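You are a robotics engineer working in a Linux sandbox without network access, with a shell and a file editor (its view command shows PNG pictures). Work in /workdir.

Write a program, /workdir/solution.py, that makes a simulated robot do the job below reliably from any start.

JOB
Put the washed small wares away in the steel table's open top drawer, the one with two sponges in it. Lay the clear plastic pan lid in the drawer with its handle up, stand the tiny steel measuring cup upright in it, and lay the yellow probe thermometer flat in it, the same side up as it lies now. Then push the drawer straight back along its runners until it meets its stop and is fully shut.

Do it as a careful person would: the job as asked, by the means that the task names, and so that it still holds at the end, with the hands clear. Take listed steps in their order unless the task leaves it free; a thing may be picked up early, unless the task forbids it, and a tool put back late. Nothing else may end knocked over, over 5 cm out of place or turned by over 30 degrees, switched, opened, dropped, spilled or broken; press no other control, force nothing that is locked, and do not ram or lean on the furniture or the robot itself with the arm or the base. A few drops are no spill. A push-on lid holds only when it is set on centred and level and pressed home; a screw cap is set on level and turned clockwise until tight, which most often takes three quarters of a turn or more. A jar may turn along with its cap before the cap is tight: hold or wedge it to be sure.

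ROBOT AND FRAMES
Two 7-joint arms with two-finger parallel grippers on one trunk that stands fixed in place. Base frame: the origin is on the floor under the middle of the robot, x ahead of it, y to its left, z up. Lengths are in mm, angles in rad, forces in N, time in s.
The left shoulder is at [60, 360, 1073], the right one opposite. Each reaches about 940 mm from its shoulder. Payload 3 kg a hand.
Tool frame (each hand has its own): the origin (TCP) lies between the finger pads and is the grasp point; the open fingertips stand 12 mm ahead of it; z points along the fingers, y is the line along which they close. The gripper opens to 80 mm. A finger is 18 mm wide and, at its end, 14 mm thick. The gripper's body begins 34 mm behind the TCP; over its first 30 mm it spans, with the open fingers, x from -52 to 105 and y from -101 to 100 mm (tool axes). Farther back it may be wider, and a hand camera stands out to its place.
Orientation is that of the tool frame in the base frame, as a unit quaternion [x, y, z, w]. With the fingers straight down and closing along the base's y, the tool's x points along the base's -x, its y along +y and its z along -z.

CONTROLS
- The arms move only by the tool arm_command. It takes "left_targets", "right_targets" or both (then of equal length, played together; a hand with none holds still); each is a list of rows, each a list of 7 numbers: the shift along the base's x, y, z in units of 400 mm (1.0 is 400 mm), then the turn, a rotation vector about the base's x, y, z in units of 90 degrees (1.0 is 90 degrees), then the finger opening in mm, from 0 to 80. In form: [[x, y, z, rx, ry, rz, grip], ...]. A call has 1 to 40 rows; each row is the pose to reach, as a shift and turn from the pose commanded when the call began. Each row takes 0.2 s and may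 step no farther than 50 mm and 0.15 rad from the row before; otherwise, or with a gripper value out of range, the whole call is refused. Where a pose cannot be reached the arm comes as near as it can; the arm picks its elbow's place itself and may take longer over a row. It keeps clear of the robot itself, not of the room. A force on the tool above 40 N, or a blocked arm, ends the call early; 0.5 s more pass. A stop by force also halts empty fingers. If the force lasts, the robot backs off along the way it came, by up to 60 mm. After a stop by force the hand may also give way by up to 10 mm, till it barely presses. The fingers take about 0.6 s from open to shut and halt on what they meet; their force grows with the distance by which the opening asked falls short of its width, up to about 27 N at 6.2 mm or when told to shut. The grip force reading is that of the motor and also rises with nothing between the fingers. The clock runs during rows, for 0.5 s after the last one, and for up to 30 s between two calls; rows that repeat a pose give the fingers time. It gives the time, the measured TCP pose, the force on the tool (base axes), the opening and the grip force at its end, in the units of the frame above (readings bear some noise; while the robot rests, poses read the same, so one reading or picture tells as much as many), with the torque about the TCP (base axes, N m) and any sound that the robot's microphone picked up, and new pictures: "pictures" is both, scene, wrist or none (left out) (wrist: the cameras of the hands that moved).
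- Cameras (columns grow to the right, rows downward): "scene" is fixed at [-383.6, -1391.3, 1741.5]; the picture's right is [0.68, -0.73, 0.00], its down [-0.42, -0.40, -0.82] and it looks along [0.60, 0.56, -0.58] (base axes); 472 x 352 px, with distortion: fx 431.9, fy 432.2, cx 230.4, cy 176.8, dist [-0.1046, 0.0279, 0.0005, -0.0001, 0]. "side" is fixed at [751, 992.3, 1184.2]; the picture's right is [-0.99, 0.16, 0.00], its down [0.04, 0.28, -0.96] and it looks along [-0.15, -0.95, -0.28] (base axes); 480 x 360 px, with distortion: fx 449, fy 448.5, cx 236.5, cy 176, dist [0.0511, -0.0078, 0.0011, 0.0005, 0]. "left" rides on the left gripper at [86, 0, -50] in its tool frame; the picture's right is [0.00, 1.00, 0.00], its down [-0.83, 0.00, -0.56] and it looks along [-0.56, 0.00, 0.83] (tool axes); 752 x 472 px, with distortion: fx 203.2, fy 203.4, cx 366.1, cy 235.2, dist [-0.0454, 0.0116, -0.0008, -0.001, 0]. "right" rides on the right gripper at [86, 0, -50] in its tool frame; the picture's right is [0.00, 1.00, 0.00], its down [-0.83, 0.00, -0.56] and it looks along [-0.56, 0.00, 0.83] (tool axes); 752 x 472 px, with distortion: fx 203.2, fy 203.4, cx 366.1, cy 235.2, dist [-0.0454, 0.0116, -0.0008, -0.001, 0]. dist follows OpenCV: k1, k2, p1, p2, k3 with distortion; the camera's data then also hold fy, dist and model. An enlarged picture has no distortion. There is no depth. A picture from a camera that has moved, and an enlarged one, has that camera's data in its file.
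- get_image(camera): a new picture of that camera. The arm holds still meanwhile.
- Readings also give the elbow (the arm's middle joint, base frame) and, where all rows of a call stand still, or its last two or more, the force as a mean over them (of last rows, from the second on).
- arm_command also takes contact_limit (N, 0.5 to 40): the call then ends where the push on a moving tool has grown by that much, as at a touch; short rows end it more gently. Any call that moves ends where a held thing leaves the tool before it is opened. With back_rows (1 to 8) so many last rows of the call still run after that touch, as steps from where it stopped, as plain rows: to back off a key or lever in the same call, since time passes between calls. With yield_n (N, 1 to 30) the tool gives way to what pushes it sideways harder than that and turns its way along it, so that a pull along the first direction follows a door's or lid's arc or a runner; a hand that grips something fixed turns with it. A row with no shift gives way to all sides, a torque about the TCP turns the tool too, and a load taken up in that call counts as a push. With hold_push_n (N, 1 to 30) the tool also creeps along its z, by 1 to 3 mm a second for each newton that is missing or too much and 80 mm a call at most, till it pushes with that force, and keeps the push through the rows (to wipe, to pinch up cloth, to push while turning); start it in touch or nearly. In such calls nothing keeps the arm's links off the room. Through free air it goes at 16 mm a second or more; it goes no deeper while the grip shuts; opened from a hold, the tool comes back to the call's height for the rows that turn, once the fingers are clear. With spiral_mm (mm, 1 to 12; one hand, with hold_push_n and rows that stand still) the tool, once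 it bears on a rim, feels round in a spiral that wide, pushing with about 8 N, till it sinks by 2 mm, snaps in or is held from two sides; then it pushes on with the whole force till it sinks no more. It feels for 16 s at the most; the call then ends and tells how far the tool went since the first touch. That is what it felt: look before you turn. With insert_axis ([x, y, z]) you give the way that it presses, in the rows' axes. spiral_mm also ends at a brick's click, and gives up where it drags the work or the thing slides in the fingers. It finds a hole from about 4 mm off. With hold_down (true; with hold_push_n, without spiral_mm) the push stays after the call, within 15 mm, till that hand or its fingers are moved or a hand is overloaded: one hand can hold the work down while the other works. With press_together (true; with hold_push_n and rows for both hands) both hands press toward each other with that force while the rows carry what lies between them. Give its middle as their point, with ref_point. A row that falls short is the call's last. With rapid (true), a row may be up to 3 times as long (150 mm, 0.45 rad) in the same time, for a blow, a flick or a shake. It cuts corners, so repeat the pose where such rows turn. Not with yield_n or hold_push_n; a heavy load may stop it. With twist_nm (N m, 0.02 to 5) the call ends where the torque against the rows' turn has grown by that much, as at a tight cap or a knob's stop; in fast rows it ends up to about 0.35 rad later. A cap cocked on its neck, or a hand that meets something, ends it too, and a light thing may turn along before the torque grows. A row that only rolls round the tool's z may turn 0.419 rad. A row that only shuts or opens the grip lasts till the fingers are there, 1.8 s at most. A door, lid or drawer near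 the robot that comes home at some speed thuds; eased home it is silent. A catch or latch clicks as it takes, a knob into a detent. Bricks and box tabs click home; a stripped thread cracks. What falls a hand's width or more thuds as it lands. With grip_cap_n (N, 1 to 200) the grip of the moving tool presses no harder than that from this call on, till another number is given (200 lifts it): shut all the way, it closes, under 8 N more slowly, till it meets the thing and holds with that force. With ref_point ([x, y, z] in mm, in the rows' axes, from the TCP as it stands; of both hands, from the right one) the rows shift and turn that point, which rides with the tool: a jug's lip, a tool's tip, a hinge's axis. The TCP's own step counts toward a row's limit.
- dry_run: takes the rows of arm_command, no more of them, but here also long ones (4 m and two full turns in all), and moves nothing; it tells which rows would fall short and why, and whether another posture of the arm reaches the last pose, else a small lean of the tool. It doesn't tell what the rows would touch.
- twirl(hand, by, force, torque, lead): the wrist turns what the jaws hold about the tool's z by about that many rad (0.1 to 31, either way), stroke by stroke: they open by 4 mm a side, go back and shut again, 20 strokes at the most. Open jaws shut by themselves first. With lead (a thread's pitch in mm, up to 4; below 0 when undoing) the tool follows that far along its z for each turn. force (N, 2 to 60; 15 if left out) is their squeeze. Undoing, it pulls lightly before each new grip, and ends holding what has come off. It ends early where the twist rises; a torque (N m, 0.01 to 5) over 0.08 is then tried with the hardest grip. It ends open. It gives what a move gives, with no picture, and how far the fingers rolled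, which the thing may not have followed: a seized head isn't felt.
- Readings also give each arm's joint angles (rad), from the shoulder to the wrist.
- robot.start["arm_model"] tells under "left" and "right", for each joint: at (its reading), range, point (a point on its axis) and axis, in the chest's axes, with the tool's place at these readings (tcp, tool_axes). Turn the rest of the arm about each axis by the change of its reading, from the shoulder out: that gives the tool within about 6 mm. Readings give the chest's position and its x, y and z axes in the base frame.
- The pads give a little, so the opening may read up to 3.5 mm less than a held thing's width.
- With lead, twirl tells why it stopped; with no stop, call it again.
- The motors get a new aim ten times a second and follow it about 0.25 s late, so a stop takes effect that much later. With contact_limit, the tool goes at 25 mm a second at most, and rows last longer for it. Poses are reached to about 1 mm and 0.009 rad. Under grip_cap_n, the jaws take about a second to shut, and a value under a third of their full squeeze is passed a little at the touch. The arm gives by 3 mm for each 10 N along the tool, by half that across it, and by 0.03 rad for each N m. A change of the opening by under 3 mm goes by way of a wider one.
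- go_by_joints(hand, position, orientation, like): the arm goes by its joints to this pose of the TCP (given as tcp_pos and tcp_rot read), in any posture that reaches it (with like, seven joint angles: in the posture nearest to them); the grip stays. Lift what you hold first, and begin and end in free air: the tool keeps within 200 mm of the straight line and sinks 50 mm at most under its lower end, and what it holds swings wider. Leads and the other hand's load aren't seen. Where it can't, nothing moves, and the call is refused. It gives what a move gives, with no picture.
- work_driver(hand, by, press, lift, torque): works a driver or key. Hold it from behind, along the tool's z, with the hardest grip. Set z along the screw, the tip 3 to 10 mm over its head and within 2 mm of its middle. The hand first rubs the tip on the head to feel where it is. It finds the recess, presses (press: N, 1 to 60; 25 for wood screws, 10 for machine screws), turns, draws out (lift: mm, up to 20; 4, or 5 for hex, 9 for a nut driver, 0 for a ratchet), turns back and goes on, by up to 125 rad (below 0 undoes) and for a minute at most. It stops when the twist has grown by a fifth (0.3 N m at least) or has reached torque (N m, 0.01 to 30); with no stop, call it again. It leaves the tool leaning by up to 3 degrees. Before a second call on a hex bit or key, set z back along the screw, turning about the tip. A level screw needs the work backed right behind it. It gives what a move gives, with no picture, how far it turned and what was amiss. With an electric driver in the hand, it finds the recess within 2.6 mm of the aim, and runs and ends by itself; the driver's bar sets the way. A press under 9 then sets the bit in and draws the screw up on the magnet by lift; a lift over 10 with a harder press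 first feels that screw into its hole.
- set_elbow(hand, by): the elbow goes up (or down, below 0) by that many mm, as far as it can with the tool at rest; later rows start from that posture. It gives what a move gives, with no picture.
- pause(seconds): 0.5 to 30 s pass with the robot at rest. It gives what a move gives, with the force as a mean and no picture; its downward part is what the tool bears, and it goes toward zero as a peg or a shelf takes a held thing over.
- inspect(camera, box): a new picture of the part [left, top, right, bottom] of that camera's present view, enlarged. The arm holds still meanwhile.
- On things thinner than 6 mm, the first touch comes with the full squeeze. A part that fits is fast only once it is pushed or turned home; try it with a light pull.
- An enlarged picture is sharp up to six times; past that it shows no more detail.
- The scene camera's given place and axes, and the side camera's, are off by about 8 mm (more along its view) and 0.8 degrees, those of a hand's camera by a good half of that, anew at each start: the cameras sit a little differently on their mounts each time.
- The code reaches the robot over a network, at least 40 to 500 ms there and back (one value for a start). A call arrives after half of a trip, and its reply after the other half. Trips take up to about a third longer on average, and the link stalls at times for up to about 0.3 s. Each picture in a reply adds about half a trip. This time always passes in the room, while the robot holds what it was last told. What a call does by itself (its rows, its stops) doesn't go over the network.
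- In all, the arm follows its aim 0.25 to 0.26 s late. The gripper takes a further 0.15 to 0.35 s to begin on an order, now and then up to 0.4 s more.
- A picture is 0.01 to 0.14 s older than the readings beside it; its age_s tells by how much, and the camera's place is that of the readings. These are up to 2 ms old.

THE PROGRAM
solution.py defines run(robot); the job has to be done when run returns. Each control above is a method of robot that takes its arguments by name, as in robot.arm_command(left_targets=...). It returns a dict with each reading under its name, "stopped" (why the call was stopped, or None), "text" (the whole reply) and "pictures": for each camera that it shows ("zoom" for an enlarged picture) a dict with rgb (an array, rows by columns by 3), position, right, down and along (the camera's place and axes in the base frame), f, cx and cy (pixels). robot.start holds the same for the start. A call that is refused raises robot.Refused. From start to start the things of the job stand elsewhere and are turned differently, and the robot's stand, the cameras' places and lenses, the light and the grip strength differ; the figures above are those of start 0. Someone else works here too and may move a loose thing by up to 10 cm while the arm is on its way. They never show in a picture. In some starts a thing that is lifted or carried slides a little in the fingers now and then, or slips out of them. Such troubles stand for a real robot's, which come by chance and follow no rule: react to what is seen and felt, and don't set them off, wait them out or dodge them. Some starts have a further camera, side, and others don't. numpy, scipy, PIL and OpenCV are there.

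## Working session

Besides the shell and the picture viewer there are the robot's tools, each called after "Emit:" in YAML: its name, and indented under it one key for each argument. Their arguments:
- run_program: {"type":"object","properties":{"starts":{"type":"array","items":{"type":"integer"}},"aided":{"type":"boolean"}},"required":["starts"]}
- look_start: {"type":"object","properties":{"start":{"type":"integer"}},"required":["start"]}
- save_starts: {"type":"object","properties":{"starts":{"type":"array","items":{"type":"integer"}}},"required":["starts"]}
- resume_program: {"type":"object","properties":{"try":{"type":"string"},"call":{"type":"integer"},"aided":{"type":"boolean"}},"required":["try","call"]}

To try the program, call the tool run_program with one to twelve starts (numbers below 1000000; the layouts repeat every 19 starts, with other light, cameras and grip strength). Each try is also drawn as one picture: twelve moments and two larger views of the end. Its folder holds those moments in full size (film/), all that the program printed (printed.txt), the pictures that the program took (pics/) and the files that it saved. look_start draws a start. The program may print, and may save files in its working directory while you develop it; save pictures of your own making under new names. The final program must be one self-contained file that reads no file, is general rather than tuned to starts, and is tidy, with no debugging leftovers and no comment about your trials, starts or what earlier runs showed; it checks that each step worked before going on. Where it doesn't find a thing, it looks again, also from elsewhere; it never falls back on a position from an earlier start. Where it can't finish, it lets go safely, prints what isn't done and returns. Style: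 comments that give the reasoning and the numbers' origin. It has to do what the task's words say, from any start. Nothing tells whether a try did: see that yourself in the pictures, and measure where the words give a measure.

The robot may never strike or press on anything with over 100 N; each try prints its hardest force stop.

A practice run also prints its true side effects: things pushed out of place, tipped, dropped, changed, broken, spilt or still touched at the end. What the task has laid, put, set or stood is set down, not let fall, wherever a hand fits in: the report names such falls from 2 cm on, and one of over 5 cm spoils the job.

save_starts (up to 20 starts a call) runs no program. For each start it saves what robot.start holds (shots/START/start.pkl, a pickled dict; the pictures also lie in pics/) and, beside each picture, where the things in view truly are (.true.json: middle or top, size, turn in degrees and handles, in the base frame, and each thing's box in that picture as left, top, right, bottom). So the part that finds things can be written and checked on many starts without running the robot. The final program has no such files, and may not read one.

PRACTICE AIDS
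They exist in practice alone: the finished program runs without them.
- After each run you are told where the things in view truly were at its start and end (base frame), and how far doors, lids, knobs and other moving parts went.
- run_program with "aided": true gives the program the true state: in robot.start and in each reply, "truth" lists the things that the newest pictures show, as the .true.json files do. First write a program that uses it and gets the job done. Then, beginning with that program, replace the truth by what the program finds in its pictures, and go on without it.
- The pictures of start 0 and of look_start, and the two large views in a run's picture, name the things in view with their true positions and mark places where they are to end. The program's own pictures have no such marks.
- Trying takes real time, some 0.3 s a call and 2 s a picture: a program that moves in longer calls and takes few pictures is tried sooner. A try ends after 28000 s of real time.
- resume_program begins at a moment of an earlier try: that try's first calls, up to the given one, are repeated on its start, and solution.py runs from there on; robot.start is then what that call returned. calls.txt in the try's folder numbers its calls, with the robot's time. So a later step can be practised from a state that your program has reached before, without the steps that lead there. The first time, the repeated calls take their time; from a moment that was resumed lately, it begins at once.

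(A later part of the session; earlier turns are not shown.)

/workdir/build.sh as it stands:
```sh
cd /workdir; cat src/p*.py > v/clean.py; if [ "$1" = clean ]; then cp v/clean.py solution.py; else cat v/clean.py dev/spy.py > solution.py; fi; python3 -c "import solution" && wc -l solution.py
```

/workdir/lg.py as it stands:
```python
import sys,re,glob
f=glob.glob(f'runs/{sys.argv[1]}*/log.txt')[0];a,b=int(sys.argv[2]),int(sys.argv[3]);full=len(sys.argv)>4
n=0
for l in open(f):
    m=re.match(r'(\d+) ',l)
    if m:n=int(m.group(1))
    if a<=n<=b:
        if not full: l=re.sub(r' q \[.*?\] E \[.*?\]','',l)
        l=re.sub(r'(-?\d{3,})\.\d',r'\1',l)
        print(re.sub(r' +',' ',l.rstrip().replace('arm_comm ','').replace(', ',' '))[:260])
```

```bash
cd /workdir && cat -n src/p7*.py | sed -n 1,230p
```

```text
     1	
     2	
     3	# ---------------------------------------------------------------- the job
     4	
     5	LOOK_LEAN = 0.85   # the camera points 0.59 rad back at the fingers; so it looks 0.26 rad outward
     6	MAX_LEAN = 0.82    # with more, the hand's body would meet the table before the fingers grip
     7	TRIES = 8          # for each thing; bringing it nearer and every slip take one
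     8	
     9	Stance = namedtuple('Stance', 'tcp yaw lean')
    10	
    11	
    12	class Job:
    13	    def __init__(self, robot):
    14	        self.robot = robot
    15	        self.arm, self.left = Arm(robot, 'right'), Arm(robot, 'left')
    16	        self.mount_error = np.zeros(6)
    17	        self.drawn_out = None
    18	        self.sponges = []
    19	        self.seen = {}          # for each thing that the hand doesn't hold, its last sighting
    20	        self.display_up = None  # the thermometer as it lay at first
    21	        self.taken_at = None    # the stance in which the held thing was gripped
    22	        self.turn = 0.0         # the held thing's yaw less the hand's
    23	
    24	    # ------------------------------------------------------------ looking
    25	
    26	    def look(self):
    27	        picture = self.robot.get_image(camera='right')['pictures']['right']
    28	        return View(picture, self.arm.read('width'), self.mount_error)
    29	
    30	    def find_sponge_pair(self):
    31	        start = self.robot.start
    32	        middle = sponge_pair([View(start['pictures'][side], start[f'{side}_width']) for side in ('right', 'left')])
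    33	        # Else look around from the height at which the hands start, which is above everything.
    34	        for place in ((450, -150), (350, -500), (350, 150)):
    35	            if middle is None:
    36	                self.arm.swing(at(place, 1150), self.arm.outward(place) + np.pi)
    37	                middle = sponge_pair([self.look()])
    38	        if middle is None:
    39	            raise Setback('no drawer with two sponges is in sight')
    40	        return middle
    41	
    42	    def find_drawer(self):
    43	        arm = self.arm
    44	        self.left.park()
    45	        middle = self.find_sponge_pair()
    46	        outward = arm.outward(middle)
    47	        # From 250 mm short of the sponges the hand is over the drawer, whichever way that runs.
    48	        for short, height in ((250, 1040), (190, 1000), (300, 1090)):
    49	            views = []
    50	            for roll, lean in ((-1.4, 0), (0, 0), (1.6, 0), (3.1, 0.5)):
    51	                arm.swing(at(middle - short * heading(outward), height), outward + np.pi + roll, lean * heading(outward))
    52	                views.append(self.look())
    53	            frame, drawn_out = rough_room(views, middle)
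    54	            error = np.zeros(6)
    55	            for _ in range(2):
    56	                frame, drawn_out, error, sound = fit_room(views, frame, drawn_out, error)
    57	            if sound:
    58	                arm.frame = self.left.frame = frame
    59	                self.drawn_out, self.mount_error = drawn_out, error
    60	                for view in views:
    61	                    self.note_sponges(view)
    62	                return
    63	        raise Setback("the drawer's edges could not be made out")
    64	
    65	    def note_sponges(self, view):
    66	        found = find_sponges(view, self.arm.frame, (-self.drawn_out, 130, -260, 260), 2.0)
    67	        if len(found) == 2:
    68	            self.sponges = [Block(p.middle, p.yaw, (51, 32), 0, DRAWER_Z, SPONGE_TOP) for p in found]
    69	
    70	    def obstacles(self, but):
    71	        things = [block for name, seen in self.seen.items() if name != but.name
    72	                  for block in blocks_of(THINGS[name], seen.place, seen.yaw, seen.surface)]
    73	        return OVERHANG + SURROUNDINGS + drawer_walls(self.drawn_out) + self.sponges + things
    74	
    75	    def look_over(self, surface, target):
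    76	        arm = self.arm
    77	        arm.rise()
    78	        if surface is DRAWER:  # from the front, to see in under the table's edge
    79	            arm.swing(at(target, TRAVEL_Z), np.pi)
    80	        else:                  # aslant, which puts the lamps' glare nearer than the target
    81	            outward = heading(arm.outward(target))
    82	            arm.swing(at(target - 170 * outward, 1060), bearing(outward), LOOK_LEAN * outward)
    83	        view = self.look()
    84	        if surface is DRAWER:
    85	            self.note_sponges(view)
    86	        return view
    87	
    88	    def sight(self, thing, view, surface, area):
    89	        """The thing as the view shows it in the area, or None.
    90	
    91	        A weak match still counts if the best one in the whole area is where the thing last was.
    92	        """
    93	        new, old = thing.find(view, self.arm.frame, surface, area), self.seen.get(thing.name)
    94	        if new.score > thing.sure:
    95	            self.seen[thing.name] = new
    96	            return new
    97	        if old and old.surface is surface and distance(new.place, old.place) < 10:
    98	            return old
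    99	        return None
   100	
   101	    def search(self, thing, first):
   102	        for surface in dict.fromkeys((first, DRAWER, TABLE, thing.home)):
   103	            for target in surface.lookouts:
   104	                view = self.look_over(surface, target)
   105	                seen = self.sight(thing, view, surface, surface.area)
   106	                if seen:
   107	                    if thing is CUP and surface is TABLE:  # the cup may have to be set down beside it
   108	                        self.sight(THERMOMETER, view, surface, surface.area)
   109	                    return seen
   110	        self.seen.pop(thing.name, None)
   111	        return None
   112	
   113	    def look_again(self, thing):
   114	        """The thing near where it last was: someone may have moved it by 10 cm."""
   115	        old = self.seen[thing.name]
   116	        return self.sight(thing, self.look(), old.surface, around(old.place, 130))
   117	
   118	    def lies_in_drawer(self, thing):
   119	        """Whether a thing that was left in the drawer shows there, standing or lying as it should."""
   120	        if thing.name not in self.seen or self.seen[thing.name].surface is not DRAWER:
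   121	            return False
   122	        seen = self.look_again(thing) or self.search(thing, DRAWER)
   123	        return seen is not None and seen.surface is DRAWER and seen.display_up in (None, self.display_up)
   124	
   125	    # ------------------------------------------------------------ taking a thing
   126	
   127	    def upright_stance(self, thing, seen):
   128	        """The grip from above that has the most room and the least roll, or None."""
   129	        arm, blocks, options = self.arm, self.obstacles(thing), []
   130	        for yaw in seen.yaw + np.arange(0, 2 * np.pi, np.pi / 6 if thing is CUP else np.pi):
   131	            # The lid is held a little toward the camera, so it reaches farther into the drawer.
   132	            tcp = at(seen.place + thing.grip_offset * heading(yaw), seen.surface.z + thing.grip_height)
   133	            axes, roll = tool_axes(yaw), abs(arm.roll(tcp, yaw))
   134	            room = way_down(*arm_balls(arm, tcp[None], axes, thing.opening), blocks)[0]
   135	            if arm.slack(tcp, axes) > 8 and roll < MAX_ROLL and room > 2:
   136	                options.append((min(room, 15) - 3 * roll, Stance(tcp, yaw, UPRIGHT)))
   137	        return max(options, key=lambda option: option[0])[1] if options else None
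   138	
   139	    def nearer_place(self, thing, seen):
   140	        """The nearest place that the upright hand reaches well, clear of the edges and other things."""
   141	        places = Grid(widened(seen.surface.area, -thing.inset), 5).places.reshape(-1, 2)
   142	        points = at(places, seen.surface.z + thing.grip_height)
   143	        others = [block for block in self.obstacles(thing) if block.bottom == seen.surface.z < block.top]
   144	        free = clearance(points[:, None], 60, others) > 0
   145	        free &= clearance(at(places, 1200)[:, None], 150, [HANGING_BIN]) > 0  # room for the hand over it
   146	        slack = np.where(free, self.arm.slack(points, tool_axes(0)), 0)
   147	        if slack.max() < 12:
   148	            raise Setback(f'there is no free place nearby for the {thing.name}')
   149	        good = places[slack > min(25, slack.max() - 3)]
   150	        return good[distance(good, seen.place).argmin()]
   151	
   152	    def leaning_stance(self, thing, seen):
   153	        """Leaning outward just enough to grip the far cup, or to press on a far flat thing."""
   154	        arm, z, options = self.arm, seen.surface.z, []
   155	        way = at(self.nearer_place(thing, seen) - seen.place, 0)
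   156	        # The lid is pressed on its plate, midway between handle and flange, on whichever side
   157	        # keeps the hand off the drainboard's rim.
   158	        for spot in seen.place + (52 * heading(np.arange(12) * np.pi / 6) if thing is LID else np.zeros((1, 2))):
   159	            yaw = arm.outward(spot)
   160	            outward = heading(yaw)
   161	            for lean in np.linspace(0.2, MAX_LEAN, 32):
   162	                (c, s), axes = heading(lean), tool_axes(yaw, lean * outward)
   163	                if thing is CUP:
   164	                    tcp = at(spot - 4 * s * outward, z + 33)
   165	                else:  # the fingertips' lowest edge, 9 mm beside and 12 mm past the TCP, is on the spot
   166	                    tcp = at(spot + (9 * c - 12 * s) * outward, z + (4 if thing is LID else thing.height) + 12 * c + 9 * s)
   167	                slack = arm.slack(tcp, axes)
   168	                if slack > 10:
   169	                    break
   170	            room = clearance(*arm_balls(arm, np.array([tcp, tcp + way]), axes, 0), SURROUNDINGS).min()
   171	            if slack > -12:
   172	                options.append((min(room, 20) + min(slack, 10) - 10 * lean, Stance(tcp, yaw, lean * outward)))
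   173	        if not options:
   174	            raise Setback(f'the {thing.name} lies out of reach')
   175	        return max(options, key=lambda option: option[0])[1]
   176	
   177	    def approach(self, thing):
   178	        """Bring the open fingers to 40 mm from the thing, looking again on the way."""
   179	        arm = self.arm
   180	        for _ in range(4):
   181	            seen = self.seen[thing.name]
   182	            stance = self.upright_stance(thing, seen)
   183	            if not stance and seen.surface is DRAWER:
   184	                raise Setback(f'the hand has no room to grip the {thing.name} in the drawer')
   185	            tcp, yaw, lean = stance or self.leaning_stance(thing, seen)
   186	            back = -tool_axes(yaw, lean)[:, 2]
   187	            arm.rise()
   188	            arm.swing(np.maximum(tcp + 110 * back, [-np.inf, -np.inf, TRAVEL_Z]), yaw, lean)
   189	            arm.opening = thing.opening if stance else 80.0
   190	            for gap in (110, 40):
   191	                if distance(arm.tcp, tcp + gap * back) > 15:
   192	                    arm.move(tcp + gap * back, yaw, lean, step=30)
   193	                new = self.look_again(thing)
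   194	                if new is None:
   195	                    raise Setback(f'the {thing.name} is no longer to be seen where it was')
   196	                moved, turn = new.place - seen.place, wrap(2 * (new.yaw - seen.yaw)) / 2
   197	                if np.linalg.norm(moved) > 12 or abs(turn) > 0.2:
   198	                    break
   199	                seen, tcp, yaw = new, tcp + at(moved, 0), yaw + (turn if stance else 0)
   200	            else:
   201	                return Stance(tcp, yaw, lean)
   202	        raise Setback(f'the {thing.name} is in another place at every look')
   203	
   204	    def close_on(self, thing, stance):
   205	        arm = self.arm
   206	        if arm.move(*stance, step=5, feel=6) and distance(arm.tcp, stance.tcp) > 6:
   207	            raise Setback(f'the fingers met something on their way to the {thing.name}')
   208	        arm.grip(thing)
   209	        self.taken_at, self.turn = stance, self.seen.pop(thing.name).yaw - stance.yaw
   210	
   211	    def bring_nearer(self, thing, stance):
   212	        arm, seen = self.arm, self.seen[thing.name]
   213	        goal = self.nearer_place(thing, seen)
   214	        way, back = at(goal - seen.place, 0), -tool_axes(stance.yaw, stance.lean)[:, 2]
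   215	        if thing is CUP:  # 25 mm up, it passes over the thermometer
   216	            self.close_on(thing, stance)
   217	            arm.move(stance.tcp + 25 * UP + 0.1 * way, step=8)
   218	            arm.move(stance.tcp + 25 * UP + way, step=20)
   219	            self.set_down(thing, stance.tcp + way)
   220	        else:  # a flat thing slides on the steel more easily than under the rubber fingertips
   221	            arm.fingers(0)
   222	            arm.move(stance.tcp + 14 * UP, step=15)
   223	            if not arm.move(stance.tcp - 10 * UP, step=2, feel=4):
   224	                raise Setback(f'the fingertips did not meet the {thing.name}')
   225	            arm.shift(-1.2 * UP)  # the hand eases off after a touch; this is some 4 N again
   226	            arm.shift(way, step=5, feel=12)
   227	            arm.shift(25 * UP)
   228	            arm.opening = 80.0
   229	        arm.shift(90 * back)
   230	        self.seen[thing.name] = seen._replace(place=goal)
```

```bash
cd /workdir && cat -n src/p7*.py | sed -n 231,450p
```

```text
   231	        if not self.look_again(thing):
   232	            raise Setback(f'the {thing.name} is not where it was brought')
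   233	
   234	    # ------------------------------------------------------------ laying it in
   235	
   236	    def set_down(self, thing, tcp):
   237	        """Lower the held thing till it bears on the surface under it, and let go."""
   238	        arm = self.arm
   239	        # 3 N is over the force's noise, and levels a thing that has tipped in the fingers.
   240	        if not arm.move(tcp - 10 * UP, step=2, feel=3):
   241	            raise Setback(f'the {thing.name} met nothing to stand on')
   242	        if arm.tcp[2] > tcp[2] + 4:  # early: make sure that it is more than a brush
   243	            arm.move(tcp - 10 * UP, step=2, feel=5)
   244	        if arm.tcp[2] > tcp[2] + 14:
   245	            raise Setback(f'the {thing.name} came down on something')
   246	        arm.fingers(thing.release)
   247	
   248	    def lid_spot(self):
   249	        """The TCP for the lid: as far in as the hand gets, in the free lane nearest the right wall."""
   250	        tcps = at(Grid((-66, -66, -122, 122), 4).places[0], DRAWER_Z + LID.grip_height)
   251	        blocks = self.obstacles(LID)
   252	        hand = arm_balls(self.arm, tcps, tool_axes(np.pi), LID.release)
   253	        lid = thing_balls(LID, tcps[:, :2] + (LID.grip_offset, 0), 0.0, DRAWER)
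   254	        room = np.minimum(clearance(*hand, blocks), clearance(*lid, blocks))
   255	        room[self.arm.slack(tcps, tool_axes(np.pi)) < 2] = 0
   256	        if room.max() <= 2:
   257	            raise Setback('there is no room for the pan lid where the hand can go')
   258	        return tcps[np.minimum(room, 8).argmax()]
   259	
   260	    def lay_in(self, thing):
   261	        arm, blocks = self.arm, self.obstacles(thing)
   262	        if thing is LID:  # it goes down clear of the table's edge, then in under it
   263	            tcp, yaw = self.lid_spot(), np.pi
   264	            entry = np.array([-125, tcp[1]])
   265	        else:
   266	            spot = best_spot(arm, thing, self.turn, blocks)
   267	            tcp, yaw, entry = spot.tcp, spot.yaw, spot.tcp[:2]
   268	        if arm.tcp[2] < TRAVEL_Z - 30:
   269	            arm.shift(45 * UP, step=12)
   270	        if arm.tcp[2] < WALL_TOP and abs(wrap(yaw_and_lean(arm.axes)[0] - yaw)) < 0.4:
   271	            arm.move(tcp + 45 * UP, yaw, step=20)  # it is in the drawer already, and need not turn much
   272	        else:
   273	            arm.rise()
   274	            if arm.tcp[1] < TABLE.area[2]:  # by way of the table, so as not to hold it over the floor
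   275	                arm.swing((150, -230, TRAVEL_Z), yaw)
   276	            arm.swing(at(entry, TRAVEL_Z), yaw)
   277	            arm.move(at(entry, 780))
   278	        arm.move(tcp + 28 * UP, step=25)
   279	        self.set_down(thing, tcp)
   280	        place = arm.tcp[:2] - thing.grip_offset * heading(yaw)
   281	        self.seen[thing.name] = Sighting(place, yaw + self.turn, DRAWER, 0.0)
   282	        arm.shift((thing.height + 20) * UP, step=15)
   283	        if thing is LID:
   284	            self.slide_lid_back(tcp[1])
   285	        arm.rise()
   286	        arm.fingers(80)
   287	
   288	    def slide_lid_back(self, v):
   289	        """Push the lid in under the table, which frees the floor that the hand can get at."""
   290	        arm = self.arm
   291	        start = np.array([-161, v, DRAWER_Z + 16])  # the open fingers just before its near edge
   292	        blocks = self.obstacles(LID)
   293	
   294	        def merit(lean):  # leaning toward the front takes the wrist away from the panel
   295	            axes = tool_axes(np.pi, (lean, 0))
   296	            gap = clearance(*arm_balls(arm, start[None], axes, LID.release), blocks)[0]
   297	            return min(gap, 2 * arm.slack(start, axes), 22) + lean
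   298	
   299	        lean = max(np.arange(0, -0.4, -0.02), key=merit)
   300	        if merit(lean) > 4:
   301	            arm.move(start + 40 * UP, np.pi, (lean, 0))
   302	            if not arm.move(start, step=4, feel=5):
   303	                arm.move((-62, v, start[2] - 1), np.pi, UPRIGHT, step=6, feel=8)
   304	                self.seen[LID.name] = self.seen[LID.name]._replace(place=arm.tcp[:2] + (97, 0))
   305	        arm.move((-120, v, DRAWER_Z + 75), np.pi, UPRIGHT)
   306	
   307	    def may_stay(self, thing, seen):
   308	        """Whether a thing that has slipped into the drawer is best left where it lies."""
   309	        if not self.upright_stance(thing, seen):
   310	            return True
   311	        blocks = self.obstacles(thing)
   312	        if thing is LID or clearance(*thing_balls(thing, seen.place[None], seen.yaw, DRAWER), blocks)[0] < 0:
   313	            return False
   314	        blocks += blocks_of(thing, seen.place, seen.yaw, DRAWER)
   315	        return thing is THERMOMETER or all(
   316	            spots and spots[0].room > 8 for spots in (free_spots(self.arm, THERMOMETER, turn, blocks) for turn in (0, np.pi)))
   317	
   318	    def put_away(self, thing):
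   319	        arm, where = self.arm, thing.home
   320	        for _ in range(TRIES):
   321	            try:
   322	                if not arm.held:
   323	                    seen = self.search(thing, where) if where else self.seen.get(thing.name)
   324	                    if seen is None:
   325	                        print(f'The {thing.name} is nowhere to be seen standing or lying as it should.')
   326	                        return
   327	                    if self.display_up is None:
   328	                        self.display_up = seen.display_up
   329	                    if seen.surface is DRAWER and self.may_stay(thing, seen):
   330	                        return
   331	                    stance = self.approach(thing)
   332	                    if stance.lean.any():
   333	                        self.bring_nearer(thing, stance)
   334	                        where = None
   335	                        continue
   336	                    self.close_on(thing, stance)
   337	                self.lay_in(thing)
   338	                if self.lies_in_drawer(thing):
   339	                    return
   340	                where = None
   341	            except Setback as setback:
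   342	                print(f'Setback: {setback}.')
   343	                where = DRAWER if arm.tcp[0] < 0 else TABLE if arm.tcp[1] > -350 or thing is not LID else BOARD
   344	                attempt(self.back_off)
   345	        if arm.held:
   346	            attempt(self.give_back)
   347	
   348	    def confirm(self, thing):
   349	        try:
   350	            return self.lies_in_drawer(thing)
   351	        except Setback as setback:
   352	            print(f'Setback: {setback}.')
   353	            return False
   354	
   355	    def back_off(self):
   356	        """After a setback: get the hand clear, and with a thing in it, see anew what is in its way."""
   357	        arm = self.arm
   358	        if not arm.held:
   359	            arm.fingers(max(arm.opening, 50))
   360	            arm.rise()
   361	            arm.fingers(80)
   362	        elif self.taken_at.lean.any():  # held aslant, it would not stand in the drawer
   363	            self.give_back()
   364	        elif arm.tcp[0] < 0:
   365	            view = self.look_over(DRAWER, DRAWER.lookouts[1])
   366	            for name in [name for name, seen in self.seen.items() if seen.surface is DRAWER]:
   367	                self.sight(THINGS[name], view, DRAWER, DRAWER.area)
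   368	
   369	    def give_back(self):
   370	        """Set the held thing down where it was taken."""
   371	        arm, (tcp, yaw, lean) = self.arm, self.taken_at
   372	        arm.rise()
   373	        arm.move(at(tcp, TRAVEL_Z), yaw, lean)
   374	        arm.move(tcp - 15 * UP, step=4, feel=3)
   375	        arm.fingers(arm.held.release)
   376	        arm.rise()
   377	
   378	    # ------------------------------------------------------------ shutting the drawer
   379	
   380	    def shut_drawer(self):
   381	        """Two straight pushes with the shut fingers on the drawer's middle line.
   382	
   383	        The handle of the open drawer can be too close to the robot's platform, so the first
   384	        push is on the panel. The second is on the handle, since with the fingers on the panel
   385	        the hand's body would meet the table's edge before the drawer is home.
   386	        """
   387	        before, lean = np.array([-self.drawn_out - 28, 0, PANEL_TOP - 23]), np.array([0.2, 0])
   388	        home, handle_lean = np.array([HANDLE_U - 14, 0, HANDLE_Z - 6]), np.array([0.35, 0])
   389	        # A shoulder nearer than 380 mm cramps the arm.
   390	        able = [arm for arm in (self.left, self.arm) if distance(before[:2], arm.shoulder[:2]) > 380
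   391	                and arm.slack(home, tool_axes(np.pi, handle_lean)) > 15]
   392	        if not able:
   393	            raise Setback('neither arm can follow the drawer all the way')
   394	        arm = able[0]
   395	        self.arm.park()
   396	        arm.swing(at(before, TRAVEL_Z), np.pi, lean)
   397	        arm.opening = 0.0
   398	        try:
   399	            arm.move(before)
   400	            if arm.push_to(at((-115, 0), before[2])):
   401	                raise Setback('the drawer is caught on something')
   402	            arm.move(at((-185, 0), before[2]), np.pi, handle_lean)  # 23 mm clear of the handle
   403	            arm.move(at((-185, 0), home[2]), step=20)
   404	            # The stop is hard, so the last 14 mm go at 3 mm a second.
   405	            stopped = arm.push_to(home - (14, 0, 0)) or arm.push_to(home + (12, 0, 0), step=0.6, feel=9)
   406	            if not stopped:
   407	                raise Setback("the drawer's stop was not felt")
   408	            if arm.tcp[0] < home[0] - 7:
   409	                raise Setback('the drawer stops short of shut')
   410	        finally:
   411	            arm.move((min(arm.tcp[0] - 15, -130), 0, arm.tcp[2]), step=15)
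   412	            arm.rise()
   413	            arm.fingers(80)
   414	
   415	
   416	THINGS = {thing.name: thing for thing in (LID, CUP, THERMOMETER)}
   417	
   418	
   419	def attempt(step, *arguments):
   420	    """Take a step, and tell whether it went without a setback."""
   421	    try:
   422	        step(*arguments)
   423	    except Setback as setback:
   424	        print(f'Setback: {setback}.')
   425	        return False
   426	    return True
   427	
   428	
   429	def run(robot):
   430	    job = Job(robot)
   431	    if not attempt(job.find_drawer):
   432	        print('Not done: nothing is put away, and the drawer is still open.')
   433	        return
   434	    for thing in THINGS.values():
   435	        job.put_away(thing)
   436	    # One thing may have been upset while the next went in, so look at all three once more.
   437	    undone = []
   438	    for thing in THINGS.values():
   439	        if not job.confirm(thing):
   440	            undone.append(f'the {thing.name} is not in the drawer as it should be')
   441	    if not attempt(job.shut_drawer):
   442	        undone.append('the drawer is not shut')
   443	    print('Not done: ' + '; '.join(undone) + '.' if undone else 'Done: all three are in the drawer, and it is shut.')
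```

```bash
cd /workdir && cat dev/spy.py && cat dev/drop.py && cat rep.py && cat moved.py && awk 'length > 110 {c++} END {print c}' src/*.py && awk 'length > 120 {print FILENAME": "FNR": "length}' src/*.py && ls runs | tail -20
```

```text
# ---- development wrapper (not part of the final program) ----
import json as _json, os as _os, sys as _sys
_run = run
class _Spy:
    def __init__(s, robot):
        s._r = robot; s.start = robot.start; s.Refused = robot.Refused; s.n = 0; s.truth = {}; s.k = 0
        s._keep(robot.start, 'start')
    def _keep(s, d, label):
        if 'right_width' in d: s.last = d
        for t in d.get('truth') or []: s.truth[t['name']] = t
        for c, p in (d.get('pictures') or {}).items():
            name = f'view_{s.k:03d}_{c}'; s.k += 1
            cv2.imwrite(name + '.png', np.ascontiguousarray(p['rgb'][..., ::-1]))
            m = {k: (v.tolist() if hasattr(v, 'tolist') else v) for k, v in p.items() if k != 'rgb'}
            m.update(label=label, call=s.n, truth=s.truth, fresh=[t['name'] for t in d.get('truth') or []], width=s.last.get(c + '_width'), tcp=s.last.get(c + '_tcp_pos'), rot=s.last.get(c + '_tcp_rot'))
            _json.dump(m, open(name + '.json', 'w'), default=lambda o: o.tolist())
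    def __getattr__(s, name):
        f = getattr(s._r, name)
        def call(**k):
            fr = _sys._getframe(1); st = []
            while fr and fr.f_code.co_name != 'run': st.append(fr.f_code.co_name); fr = fr.f_back
            label = '<'.join(x for x in st if x not in ('call', 'send', 'move', 'play', 'attempt', 'put_away', 'shift', '_sight2'))
            d = f(**k); s.n += 1
            s._keep(d, label)
            h = 'left' if ('left_targets' in k or k.get('hand') == 'left' or k.get('camera') == 'left') else 'right'
            extra = [l[:260].replace('the force on the tool changed by as much as was asked; the commanded pose now lies on the row','TOUCH@').split('@')[0] for l in d.get('text', '').split('\n') if l and not l.startswith(('left_', 'right_', 'chest', 'time_s', 'left joints allow', 'right joints allow', 'picture', 'stops so far'))]
            if name == 'get_image':
                return d
            with open('log.txt', 'a') as o:
                print(s.n, d.get('time_s'), name[:8], h[0], label[:50], d.get(h + '_tcp_pos'), 'F', d.get(h + '_force'), 'w', d.get(h + '_width'), d.get(h + '_gripper_force'), 'q', [round(x, 2) for x in d.get(h + '_joint angles', [])], 'E', d.get(h + '_elbow'), *extra, file=o)
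            return d
        return call
_NAMES={'pan lid':'clear pan lid','measuring cup':'tiny measuring cup','thermometer':'probe thermometer'}
def _note(*a):
    with open('log.txt','a') as o: print('   #',*a,file=o)
_sight=Job.sight
def _sight2(self,thing,view,surface,area):
    box=[]
    def find(*a):
        box.append(thing.find(*a));return box[0]
    r=_sight(self,thing._replace(find=find),view,surface,area);n=box[0];t=self.robot.truth.get(_NAMES[thing.name]);x=''
    if t:
        F=self.arm.frame;p=F.from_base(t['centre']);y=np.radians(t['yaw'])-F.yaw
        if thing.name=='thermometer': p[:2]-=55*heading(y)
        x=f"truth {p.round()} {np.degrees(wrap(y)):.0f} tilt {t['tilt']}"
    _note('sight',thing.name,int(surface.z),n.place.round(),round(np.degrees(wrap(n.yaw))),f'{n.score:.2f}',n.display_up,'OK' if r is n else 'weak' if r else 'NONE',x)
    return r
Job.sight=_sight2
_fit=fit_room
def fit_room(*a):
    r=_fit(*a);_note('fit',r[0].origin.round(1),round(np.degrees(r[0].yaw),2),round(r[1],1),r[2][:3].round(1),np.degrees(r[2][3:]).round(2),r[3]);return r
_print=print
def print(*a,**k):
    _print(*a,**k)
    if 'file' not in k: _note('PRINT',*a)
def run(robot):
    _run(_Spy(robot))

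# ---- practice only: let go of each thing once on its way ----
_lay=Job.lay_in;_dropped=set()
def _lay2(self,thing):
    arm=self.arm
    if thing.name in _dropped: return _lay(self,thing)
    _dropped.add(thing.name)
    rng=np.random.default_rng(int(abs(self.robot.start['pictures']['right']['rgb'].sum()))+len(_dropped))
    blocks=self.obstacles(thing)
    if thing is LID: entry,yaw=np.array([-125,-122.]),np.pi
    else:
        s=best_spot(arm,thing,self.turn,blocks);entry,yaw=s.tcp[:2],s.yaw
    arm.shift(45*UP,step=12);arm.rise()
    pts=[arm.tcp[:2]]+([np.array([150,-230.])] if arm.tcp[1]<-290 else [])+[entry]
    L=np.cumsum([0]+[distance(a,b) for a,b in zip(pts,pts[1:])]);lo=max(0,L[-1]-(650 if thing is LID else 200))
    d=rng.uniform(lo,L[-1]+40);k=min(np.searchsorted(L,d),len(L)-1)
    if k==2: arm.swing(at(pts[1],TRAVEL_Z),yaw)
    p=pts[k-1]+unit(pts[k]-pts[k-1])*(min(d,L[-1])-L[k-1]);back=p-unit(pts[k]-pts[k-1])*min(100,d-L[k-1])*(d<L[-1])
    arm.move(at(back,TRAVEL_Z),yaw if k==len(L)-1 else None,UPRIGHT)
    arm.held=None;arm.opening=80.;arm.move(at(p+(p-back)*0.4,TRAVEL_Z),step=35)
    arm.opening=0.
    _note('PRINT DROP',thing.name,p.round())
    raise Setback('dropped for practice')
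Job.lay_in=_lay2
import sys,re,glob,numpy as np
for d in sorted(sum((glob.glob(f'runs/{a}*') for a in sys.argv[1:]),[])):
    try: L=open(d+'/log.txt').read().split('\n')
    except: continue
    print('==',d[5:],end=' ');n=0;mins={}
    out=[]
    for l in L:
        m=re.match(r'(\d+) \S+ (\S+) (\w) (\S+) (\[.*?\]|None) F (.*?) w (\S+) \S+ q (\[.*?\]) E (\[.*?\]|None)(.*)',l)
        if m:
            n=int(m.group(1));x=m.group(10).strip()
            x=re.sub(r'stopped in row \d+ \(\w+ hand\): TOUCH','' if re.match('set_down|push_to|bring_nearer|slide',m.group(4)) else 'TOUCH',x).strip()
            if x: out.append(f"  {n} {m.group(4)[:28]} {m.group(5)} w{m.group(7)}: {x[:150]}")
        elif 'PRINT' in l and 'Done' not in l: out.append(f'  {n} '+l.strip()[8:])
        elif '# fit' in l: fit=l
        elif '# sight' in l:
            m=re.match(r'\s*# sight (\D+) (\d+) \[(.*?)\] (\S+) (\S+) (\S+) (\S+)( truth \[(.*?)\] (\S+) tilt (\S+))?',l)
            nm=m.group(1)[-3:]+m.group(2);err=0
            if m.group(8): err=np.linalg.norm(np.array(m.group(3).split(),float)-np.array(m.group(9).split(),float)[:2])
            if m.group(7)=='OK': mins[nm]=min(mins.get(nm,1),float(m.group(5)))
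            if m.group(7)!='OK' or err>9 or (m.group(11) and float(m.group(11))>2): out.append(f'  {n} '+re.sub(' +',' ',l.strip()[8:]))
    print(re.search(r'\] \S+ (\S+)',fit).group(1),' '.join(f'{k}:{v:.2f}' for k,v in mins.items()))
    if out: print('\n'.join(out[:25]))
import sys,re,glob,json,numpy as np
from tv import *
for d in sorted(sum((glob.glob(f'runs/{a}*') for a in sys.argv[1:]),[])):
    s=int(d.split('start')[1])%19;T={}
    for f in glob.glob(f'shots/{s}/pics/*.true.json'):
        t=json.load(open(f))
        for x in (t if isinstance(t,list) else t.get('things',t)): T[x['name']]=x
    F=true_frame(T);last={k:where(T,F,k)[0][:2] for k in NAMES};acted=set();n=0
    for l in open(d+'/log.txt'):
        m=re.match(r'(\d+) ',l)
        if m:
            n=int(m.group(1))
            if 'close_on' in l or 'bring_nearer' in l: acted.add(cur)
        m=re.match(r'\s*# sight (\D+) (\d+) .* truth \[(.*?)\] (\S+)',l)
        if m:
            k={'lid':'lid','cup':'cup','ter':'th'}[m.group(1)[-3:]];p=np.array(m.group(3).split(),float)[:2]
            if k not in acted and distance(p,last[k])>12: print(d[5:],n,k,last[k].round(),'->',p)
            last[k]=p;cur=k;
24
src/p3_room.py: 68: 121
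src/p3_room.py: 101: 122
src/p5_arm.py: 121: 125
src/p7_job.py: 51: 121
src/p7_job.py: 166: 123
src/p7_job.py: 316: 126
013_start54
013_start55
014_start57
014_start58
014_start59
014_start60
014_start61
014_start62
014_start63
014_start64
014_start65
014_start66
015_start67
015_start68
015_start69
015_start70
015_start71
015_start72
015_start73
015_start74
```

```bash
cd /workdir && cp -r src src_bak2 && sh build.sh && grep -c "dropped for practice" solution.py
```

```text
1209 solution.py
0
```

Emit:
run_program:
  starts: [100,101,102,103,104,105]

```text
start 100: the program ran to its end; ended at 147 s after 92 calls; force stops 24, the hardest at 59 N; side effects: none; picture: runs/016_start100/film.png
truly, at the start (base frame, mm): clear pan lid middle [564.0, -1056.0, 852.0], turned 110.0 degrees; landing table top drawer tray top [712.0, -65.0, 625.0], turned -135.0 degrees; tiny measuring cup middle [991.0, -373.0, 900.0], turned -98.0 degrees; probe thermometer middle [903.0, -191.0, 889.0], turned 92.0 degrees; landing table top drawer middle [641.0, 6.0, 685.0], slid to 330.0 (shut 0.0, open 440.0)
truly, at the end (base frame, mm): clear pan lid middle [531.0, -1008.0, 852.0], turned 111.0 degrees; landing table top drawer tray top [712.0, -65.0, 625.0], turned -135.0 degrees; tiny measuring cup middle [991.0, -373.0, 900.0], turned -98.0 degrees; probe thermometer middle [903.0, -191.0, 889.0], turned 92.0 degrees; landing table top drawer middle [641.0, 6.0, 685.0], slid to 330.0 (shut 0.0, open 440.0)
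truly, parts that move: landing table top drawer slides from 0 (shut) to 440 (open) mm: 330 at the start, 330 to 330 on the way, 330 at the end; sanitizer pail bail turns from 0 (shut) to 220 (open) degrees: -0 at the start, -0 to -0 on the way, -0 at the end
Setback: the right arm fell short of its aim.
Setback: the right arm fell short of its aim.
Setback: the right arm fell short of its aim.
Setback: the right arm fell short of its aim.
Setback: the right arm fell short of its aim.
Setback: the right arm fell short of its aim.
Setback: the right arm fell short of its aim.
Setback: the right arm fell short of its aim.
Setback: the right arm fell short of its aim.
Setback: the right arm fell short of its aim.
Setback: the right arm fell short of its aim.
Setback: the right arm fell short of its aim.
Setback: the right arm fell short of its aim.
Setback: the right arm fell short of its aim.
Setback: the right arm fell short of its aim.
Setback: the right arm fell short of its aim.
Setback: the right arm fell short of its aim.
Setback: the right arm fell short of its aim.
Setback: the right arm fell short of its aim.
Setback: the right arm fell short of its aim.
Setback: the right arm fell short of its aim.
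Setback: the right arm fell short of its aim.
Setback: the right arm fell short of its aim.
Setback: the right arm fell short of its aim.
Not done: the pan lid is not in the drawer as it should be; the measuring cup is not in the drawer as it should be; the thermometer is not in the drawer as it should be; the drawer is not shut.

start 101: the program ran to its end; ended at 199 s after 98 calls; force stops 0; side effects: none; picture: runs/016_start101/film.png
truly, at the start (base frame, mm): clear pan lid middle [547.0, -955.0, 852.0], turned -143.0 degrees; landing table top drawer tray top [748.0, -101.0, 625.0], turned -135.0 degrees; tiny measuring cup middle [945.0, -447.0, 900.0], turned 87.0 degrees; probe thermometer middle [781.0, -303.0, 889.0], turned 46.0 degrees; landing table top drawer middle [676.0, -29.0, 685.0], slid to 330.0 (shut 0.0, open 440.0)
truly, at the end (base frame, mm): clear pan lid middle [940.0, -468.0, 636.0], turned 135.0 degrees; tiny measuring cup middle [951.0, -292.0, 644.0], turned -2.0 degrees; probe thermometer middle [800.0, -311.0, 633.0], turned 165.0 degrees; landing table top drawer middle [910.0, -262.0, 685.0], slid to -0.0 (shut 0.0, open 440.0); pot brush middle [1143.0, 97.0, 902.0], turned -132.0 degrees; sponge middle [933.0, -184.0, 641.0]
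truly, parts that move: landing table top drawer slides from 0 (shut) to 440 (open) mm: 330 at the start, -0 to 330 on the way, -0 at the end; sanitizer pail bail turns from 0 (shut) to 220 (open) degrees: -0 at the start, -0 to -0 on the way, -0 at the end; landing table middle drawer slides from 0 (shut) to 440 (open) mm: -0 at the start, -0 to -0 on the way, -0 at the end; suds pail bail turns from 0 (shut) to 220 (open) degrees: -0 at the start, -0 to -0 on the way, -0 at the end
Done: all three are in the drawer, and it is shut.

start 102: the program ran to its end; ended at 204 s after 86 calls; force stops 0; side effects: none; picture: runs/016_start102/film.png
truly, at the start (base frame, mm): clear pan lid middle [485.0, -950.0, 852.0], turned -137.0 degrees; landing table top drawer tray top [712.0, -136.0, 625.0], turned -135.0 degrees; tiny measuring cup middle [739.0, -442.0, 900.0], turned 0.0 degrees; probe thermometer middle [829.0, -304.0, 889.0], turned -35.0 degrees; landing table top drawer middle [641.0, -65.0, 685.0], slid to 330.0 (shut 0.0, open 440.0)
truly, at the end (base frame, mm): clear pan lid middle [906.0, -504.0, 636.0], turned 135.0 degrees; tiny measuring cup middle [917.0, -328.0, 644.0], turned -90.0 degrees; probe thermometer middle [760.0, -365.0, 633.0], turned 166.0 degrees; landing table top drawer middle [874.0, -298.0, 685.0], slid to -0.0 (shut 0.0, open 440.0); sponge middle [898.0, -219.0, 641.0]
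truly, parts that move: landing table top drawer slides from 0 (shut) to 440 (open) mm: 330 at the start, -0 to 330 on the way, -0 at the end; sanitizer pail bail turns from 0 (shut) to 220 (open) degrees: -0 at the start, -0 to -0 on the way, -0 at the end; landing table middle drawer slides from 0 (shut) to 440 (open) mm: -0 at the start, -0 to -0 on the way, -0 at the end
Done: all three are in the drawer, and it is shut.

start 103: the program ran to its end; ended at 232 s after 112 calls; force stops 0; side effects: none; picture: runs/016_start103/film.png
truly, at the start (base frame, mm): clear pan lid middle [632.0, -677.0, 852.0], turned -29.0 degrees; landing table top drawer tray top [818.0, 112.0, 625.0], turned -135.0 degrees; tiny measuring cup middle [903.0, -230.0, 900.0], turned 16.0 degrees; probe thermometer middle [900.0, -11.0, 889.0], turned 79.0 degrees; landing table top drawer middle [747.0, 183.0, 685.0], slid to 330.0 (shut 0.0, open 440.0)
truly, at the end (base frame, mm): clear pan lid middle [1017.0, -253.0, 636.0], turned -45.0 degrees; tiny measuring cup middle [827.0, -145.0, 644.0], turned -164.0 degrees; probe thermometer middle [868.0, -104.0, 633.0], turned 135.0 degrees; landing table top drawer middle [980.0, -50.0, 685.0], slid to -0.0 (shut 0.0, open 440.0); pot brush middle [1212.0, 311.0, 902.0], turned -132.0 degrees; sponge middle [1004.0, 29.0, 641.0]
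truly, parts that move: landing table top drawer slides from 0 (shut) to 440 (open) mm: 330 at the start, -0 to 330 on the way, -0 at the end; sanitizer pail bail turns from 0 (shut) to 220 (open) degrees: -0 at the start, -0 to -0 on the way, -0 at the end; landing table middle drawer slides from 0 (shut) to 440 (open) mm: -0 at the start, -0 to -0 on the way, -0 at the end
Done: all three are in the drawer, and it is shut.

start 104: the program ran to its end; ended at 190 s after 88 calls; force stops 0; side effects: none; picture: runs/016_start104/film.png
truly, at the start (base frame, mm): clear pan lid middle [463.0, -897.0, 852.0], turned -24.0 degrees; landing table top drawer tray top [677.0, -101.0, 625.0], turned -135.0 degrees; tiny measuring cup middle [644.0, -422.0, 900.0], turned -91.0 degrees; probe thermometer middle [775.0, -229.0, 889.0], turned -103.0 degrees; landing table top drawer middle [606.0, -29.0, 685.0], slid to 330.0 (shut 0.0, open 440.0)
truly, at the end (base frame, mm): clear pan lid middle [870.0, -467.0, 636.0], turned -45.0 degrees; tiny measuring cup middle [882.0, -291.0, 644.0], turned 179.0 degrees; probe thermometer middle [708.0, -318.0, 633.0], turned 164.0 degrees; landing table top drawer middle [839.0, -263.0, 685.0], slid to -0.0 (shut 0.0, open 440.0); sponge middle [863.0, -184.0, 641.0]
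truly, parts that move: landing table top drawer slides from 0 (shut) to 440 (open) mm: 330 at the start, -0 to 330 on the way, -0 at the end; sanitizer pail bail turns from 0 (shut) to 220 (open) degrees: -0 at the start, -0 to -0 on the way, -0 at the end; landing table middle drawer slides from 0 (shut) to 440 (open) mm: -0 at the start, -0 to -0 on the way, -0 at the end
Done: all three are in the drawer, and it is shut.

start 105: the program ran to its end; ended at 204 s after 101 calls; force stops 0; side effects: none; picture: runs/016_start105/film.png
truly, at the start (base frame, mm): clear pan lid middle [626.0, -764.0, 852.0], turned 12.0 degrees; landing table top drawer tray top [748.0, -101.0, 625.0], turned -135.0 degrees; tiny measuring cup middle [961.0, -313.0, 900.0], turned 7.0 degrees; probe thermometer middle [682.0, -325.0, 889.0], turned 68.0 degrees; landing table top drawer middle [676.0, -29.0, 685.0], slid to 330.0 (shut 0.0, open 440.0)
truly, at the end (base frame, mm): clear pan lid middle [941.0, -469.0, 636.0], turned -45.0 degrees; tiny measuring cup middle [932.0, -300.0, 644.0], turned -79.0 degrees; probe thermometer middle [787.0, -330.0, 633.0], turned 164.0 degrees; landing table top drawer middle [910.0, -262.0, 685.0], slid to -0.0 (shut 0.0, open 440.0); sponge middle [933.0, -184.0, 641.0]
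truly, parts that move: landing table top drawer slides from 0 (shut) to 440 (open) mm: 330 at the start, -0 to 330 on the way, -0 at the end; sanitizer pail bail turns from 0 (shut) to 220 (open) degrees: -0 at the start, -0 to -0 on the way, -0 at the end; landing table middle drawer slides from 0 (shut) to 440 (open) mm: -0 at the start, -0 to -0 on the way, -0 at the end; suds pail bail turns from 0 (shut) to 220 (open) degrees: -0 at the start, -0 to -0 on the way, -0 at the end
Done: all three are in the drawer, and it is shut.
```

```bash
cd /workdir && python3 lg.py 016_start100 0 28 f | cut -c1-420
```

```text
1 2.3 go_by_jo l swing<park<find_drawer [400 430 1180] F [-0.1 -0.2 -0.6] w 79.8 0.0 q [-0.2 -0.68 -0.01 2.42 -0.0 1.4 -0.2] E [-71.5 334 1374]
2 7.1 go_by_jo r swing<find_drawer [473 -46.8 1040] F [0.5 0.1 -0.6] w 80.0 0.1 q [0.56 -0.05 0.08 2.21 0.0 0.98 1.4] E [113 -320 1392]
4 10.2 go_by_jo r swing<find_drawer [474 -47.7 1040] F [0.1 -0.3 -0.3] w 80.0 0.1 q [0.58 -0.05 0.07 2.21 0.01 0.98 -0.01] E [113 -320 1392]
6 13.6 go_by_jo r swing<find_drawer [474 -47.1 1039] F [-0.2 0.7 0.3] w 80.0 0.1 q [0.6 -0.05 0.05 2.21 0.01 0.98 -1.6] E [113 -320 1394]
8 16.8 go_by_jo r swing<find_drawer [474 -47.6 1040] F [-0.2 0.4 0.5] w 80.0 0.1 q [0.71 -0.21 -0.07 2.58 -0.03 0.26 -3.09] E [76.9 -352 1399]
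 # fit [732 -87.3 0. ] 3154 330 [0.6 1.4 8.9] [-0.23 0.42 0.75] True
 # fit [732 -87.2 0. ] 3145 330 [0.6 0.9 9.3] [-0.28 0.41 0.81] True
10 21.9 go_by_jo r swing<look_over<search [410 -733 1059] F [-0.2 0.0 -0.5] w 80.0 0.1 q [-0.93 -0.22 0.07 2.75 -0.18 -0.25 -2.98] E [72.0 -366 1400]
 # sight pan lid 840 [ 564. -805.] 155 0.91 None OK
12 27.0 go_by_jo r swing<approach [565 -993 965] F [0.1 -0.5 -0.4] w 80.0 0.1 q [-0.93 0.87 0.05 1.07 -0.04 1.0 -3.12] E [240 -592 1214]
 # sight pan lid 840 [ 562. -805.] 154 0.80 None OK
14 29.4 r approach [572 -1001 896] F [-0.2 0.3 0.2] w 80.0 0.0 q [-0.93 1.01 0.05 0.99 -0.05 0.94 -3.13] E [249 -608 1170]
 # sight pan lid 840 [ 560. -806.] 154 0.65 None OK
16 32.5 r fingers<bring_nearer [573 -1001 897] F [-0.5 -0.1 -0.9] w 0.1 35.2 q [-0.93 1.01 0.05 0.99 -0.05 0.94 -3.13] E [249 -608 1170]
17 33.6 r bring_nearer [574 -1006 870] F [-0.3 0.0 -0.5] w 0.1 35.1 q [-0.93 1.09 0.05 0.93 -0.05 0.93 -3.13] E [254 -612 1147]
18 36.4 r bring_nearer [575 -1007 857] F [-0.2 0.0 0.5] w 0.1 34.8 q [-0.93 1.11 0.06 0.92 -0.06 0.92 -3.13] E [255 -613 1138] stopped in row 10 (right hand): TOUCH
19 37.2 r bring_nearer [574 -1008 857] F [-0.3 0.6 0.8] w 0.1 35.0 q [-0.93 1.11 0.06 0.92 -0.06 0.92 -3.13] E [252 -615 1134]
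20 41.0 r bring_nearer [533 -951 857] F [-0.6 0.2 -0.4] w 0.1 34.3 q [-0.95 0.81 0.06 1.47 -0.07 0.66 -3.11] E [231 -588 1233]
21 41.9 r bring_nearer [533 -952 881] F [-0.9 -0.6 -0.9] w 0.1 35.0 q [-0.95 0.77 0.07 1.47 -0.07 0.7 -3.11] E [227 -584 1243]
22 43.8 r bring_nearer [520 -936 970] F [0.1 0.2 -0.7] w 79.7 0.2 q [-0.96 0.58 0.08 1.56 -0.06 0.8 -3.11] E [205 -552 1291]
 # sight pan lid 840 [ 504. -795.] 156 0.82 None OK
24 50.2 go_by_jo r swing<approach [522 -996 973] F [0.6 0.0 -0.8] w 79.7 0.0 q [-0.92 0.95 -0.05 0.85 0.04 1.33 0.25] E [243 -606 1188]
 # sight pan lid 840 [ 508. -794.] 156 0.93 None OK
26 52.6 r approach [525 -997 903] F [0.1 -0.2 -0.5] w 50.0 0.0 q [-0.92 1.02 -0.05 0.91 0.05 1.22 0.25] E [247 -608 1164]
 # sight pan lid 840 [ 510. -795.] 156 0.73 None OK
28 56.2 r close_on [527 -999 860] F [-0.1 -0.4 -0.7] w 50.0 0.1 q [-0.91 1.1 -0.05 0.88 0.05 1.17 0.25] E [252 -615 1142]
```

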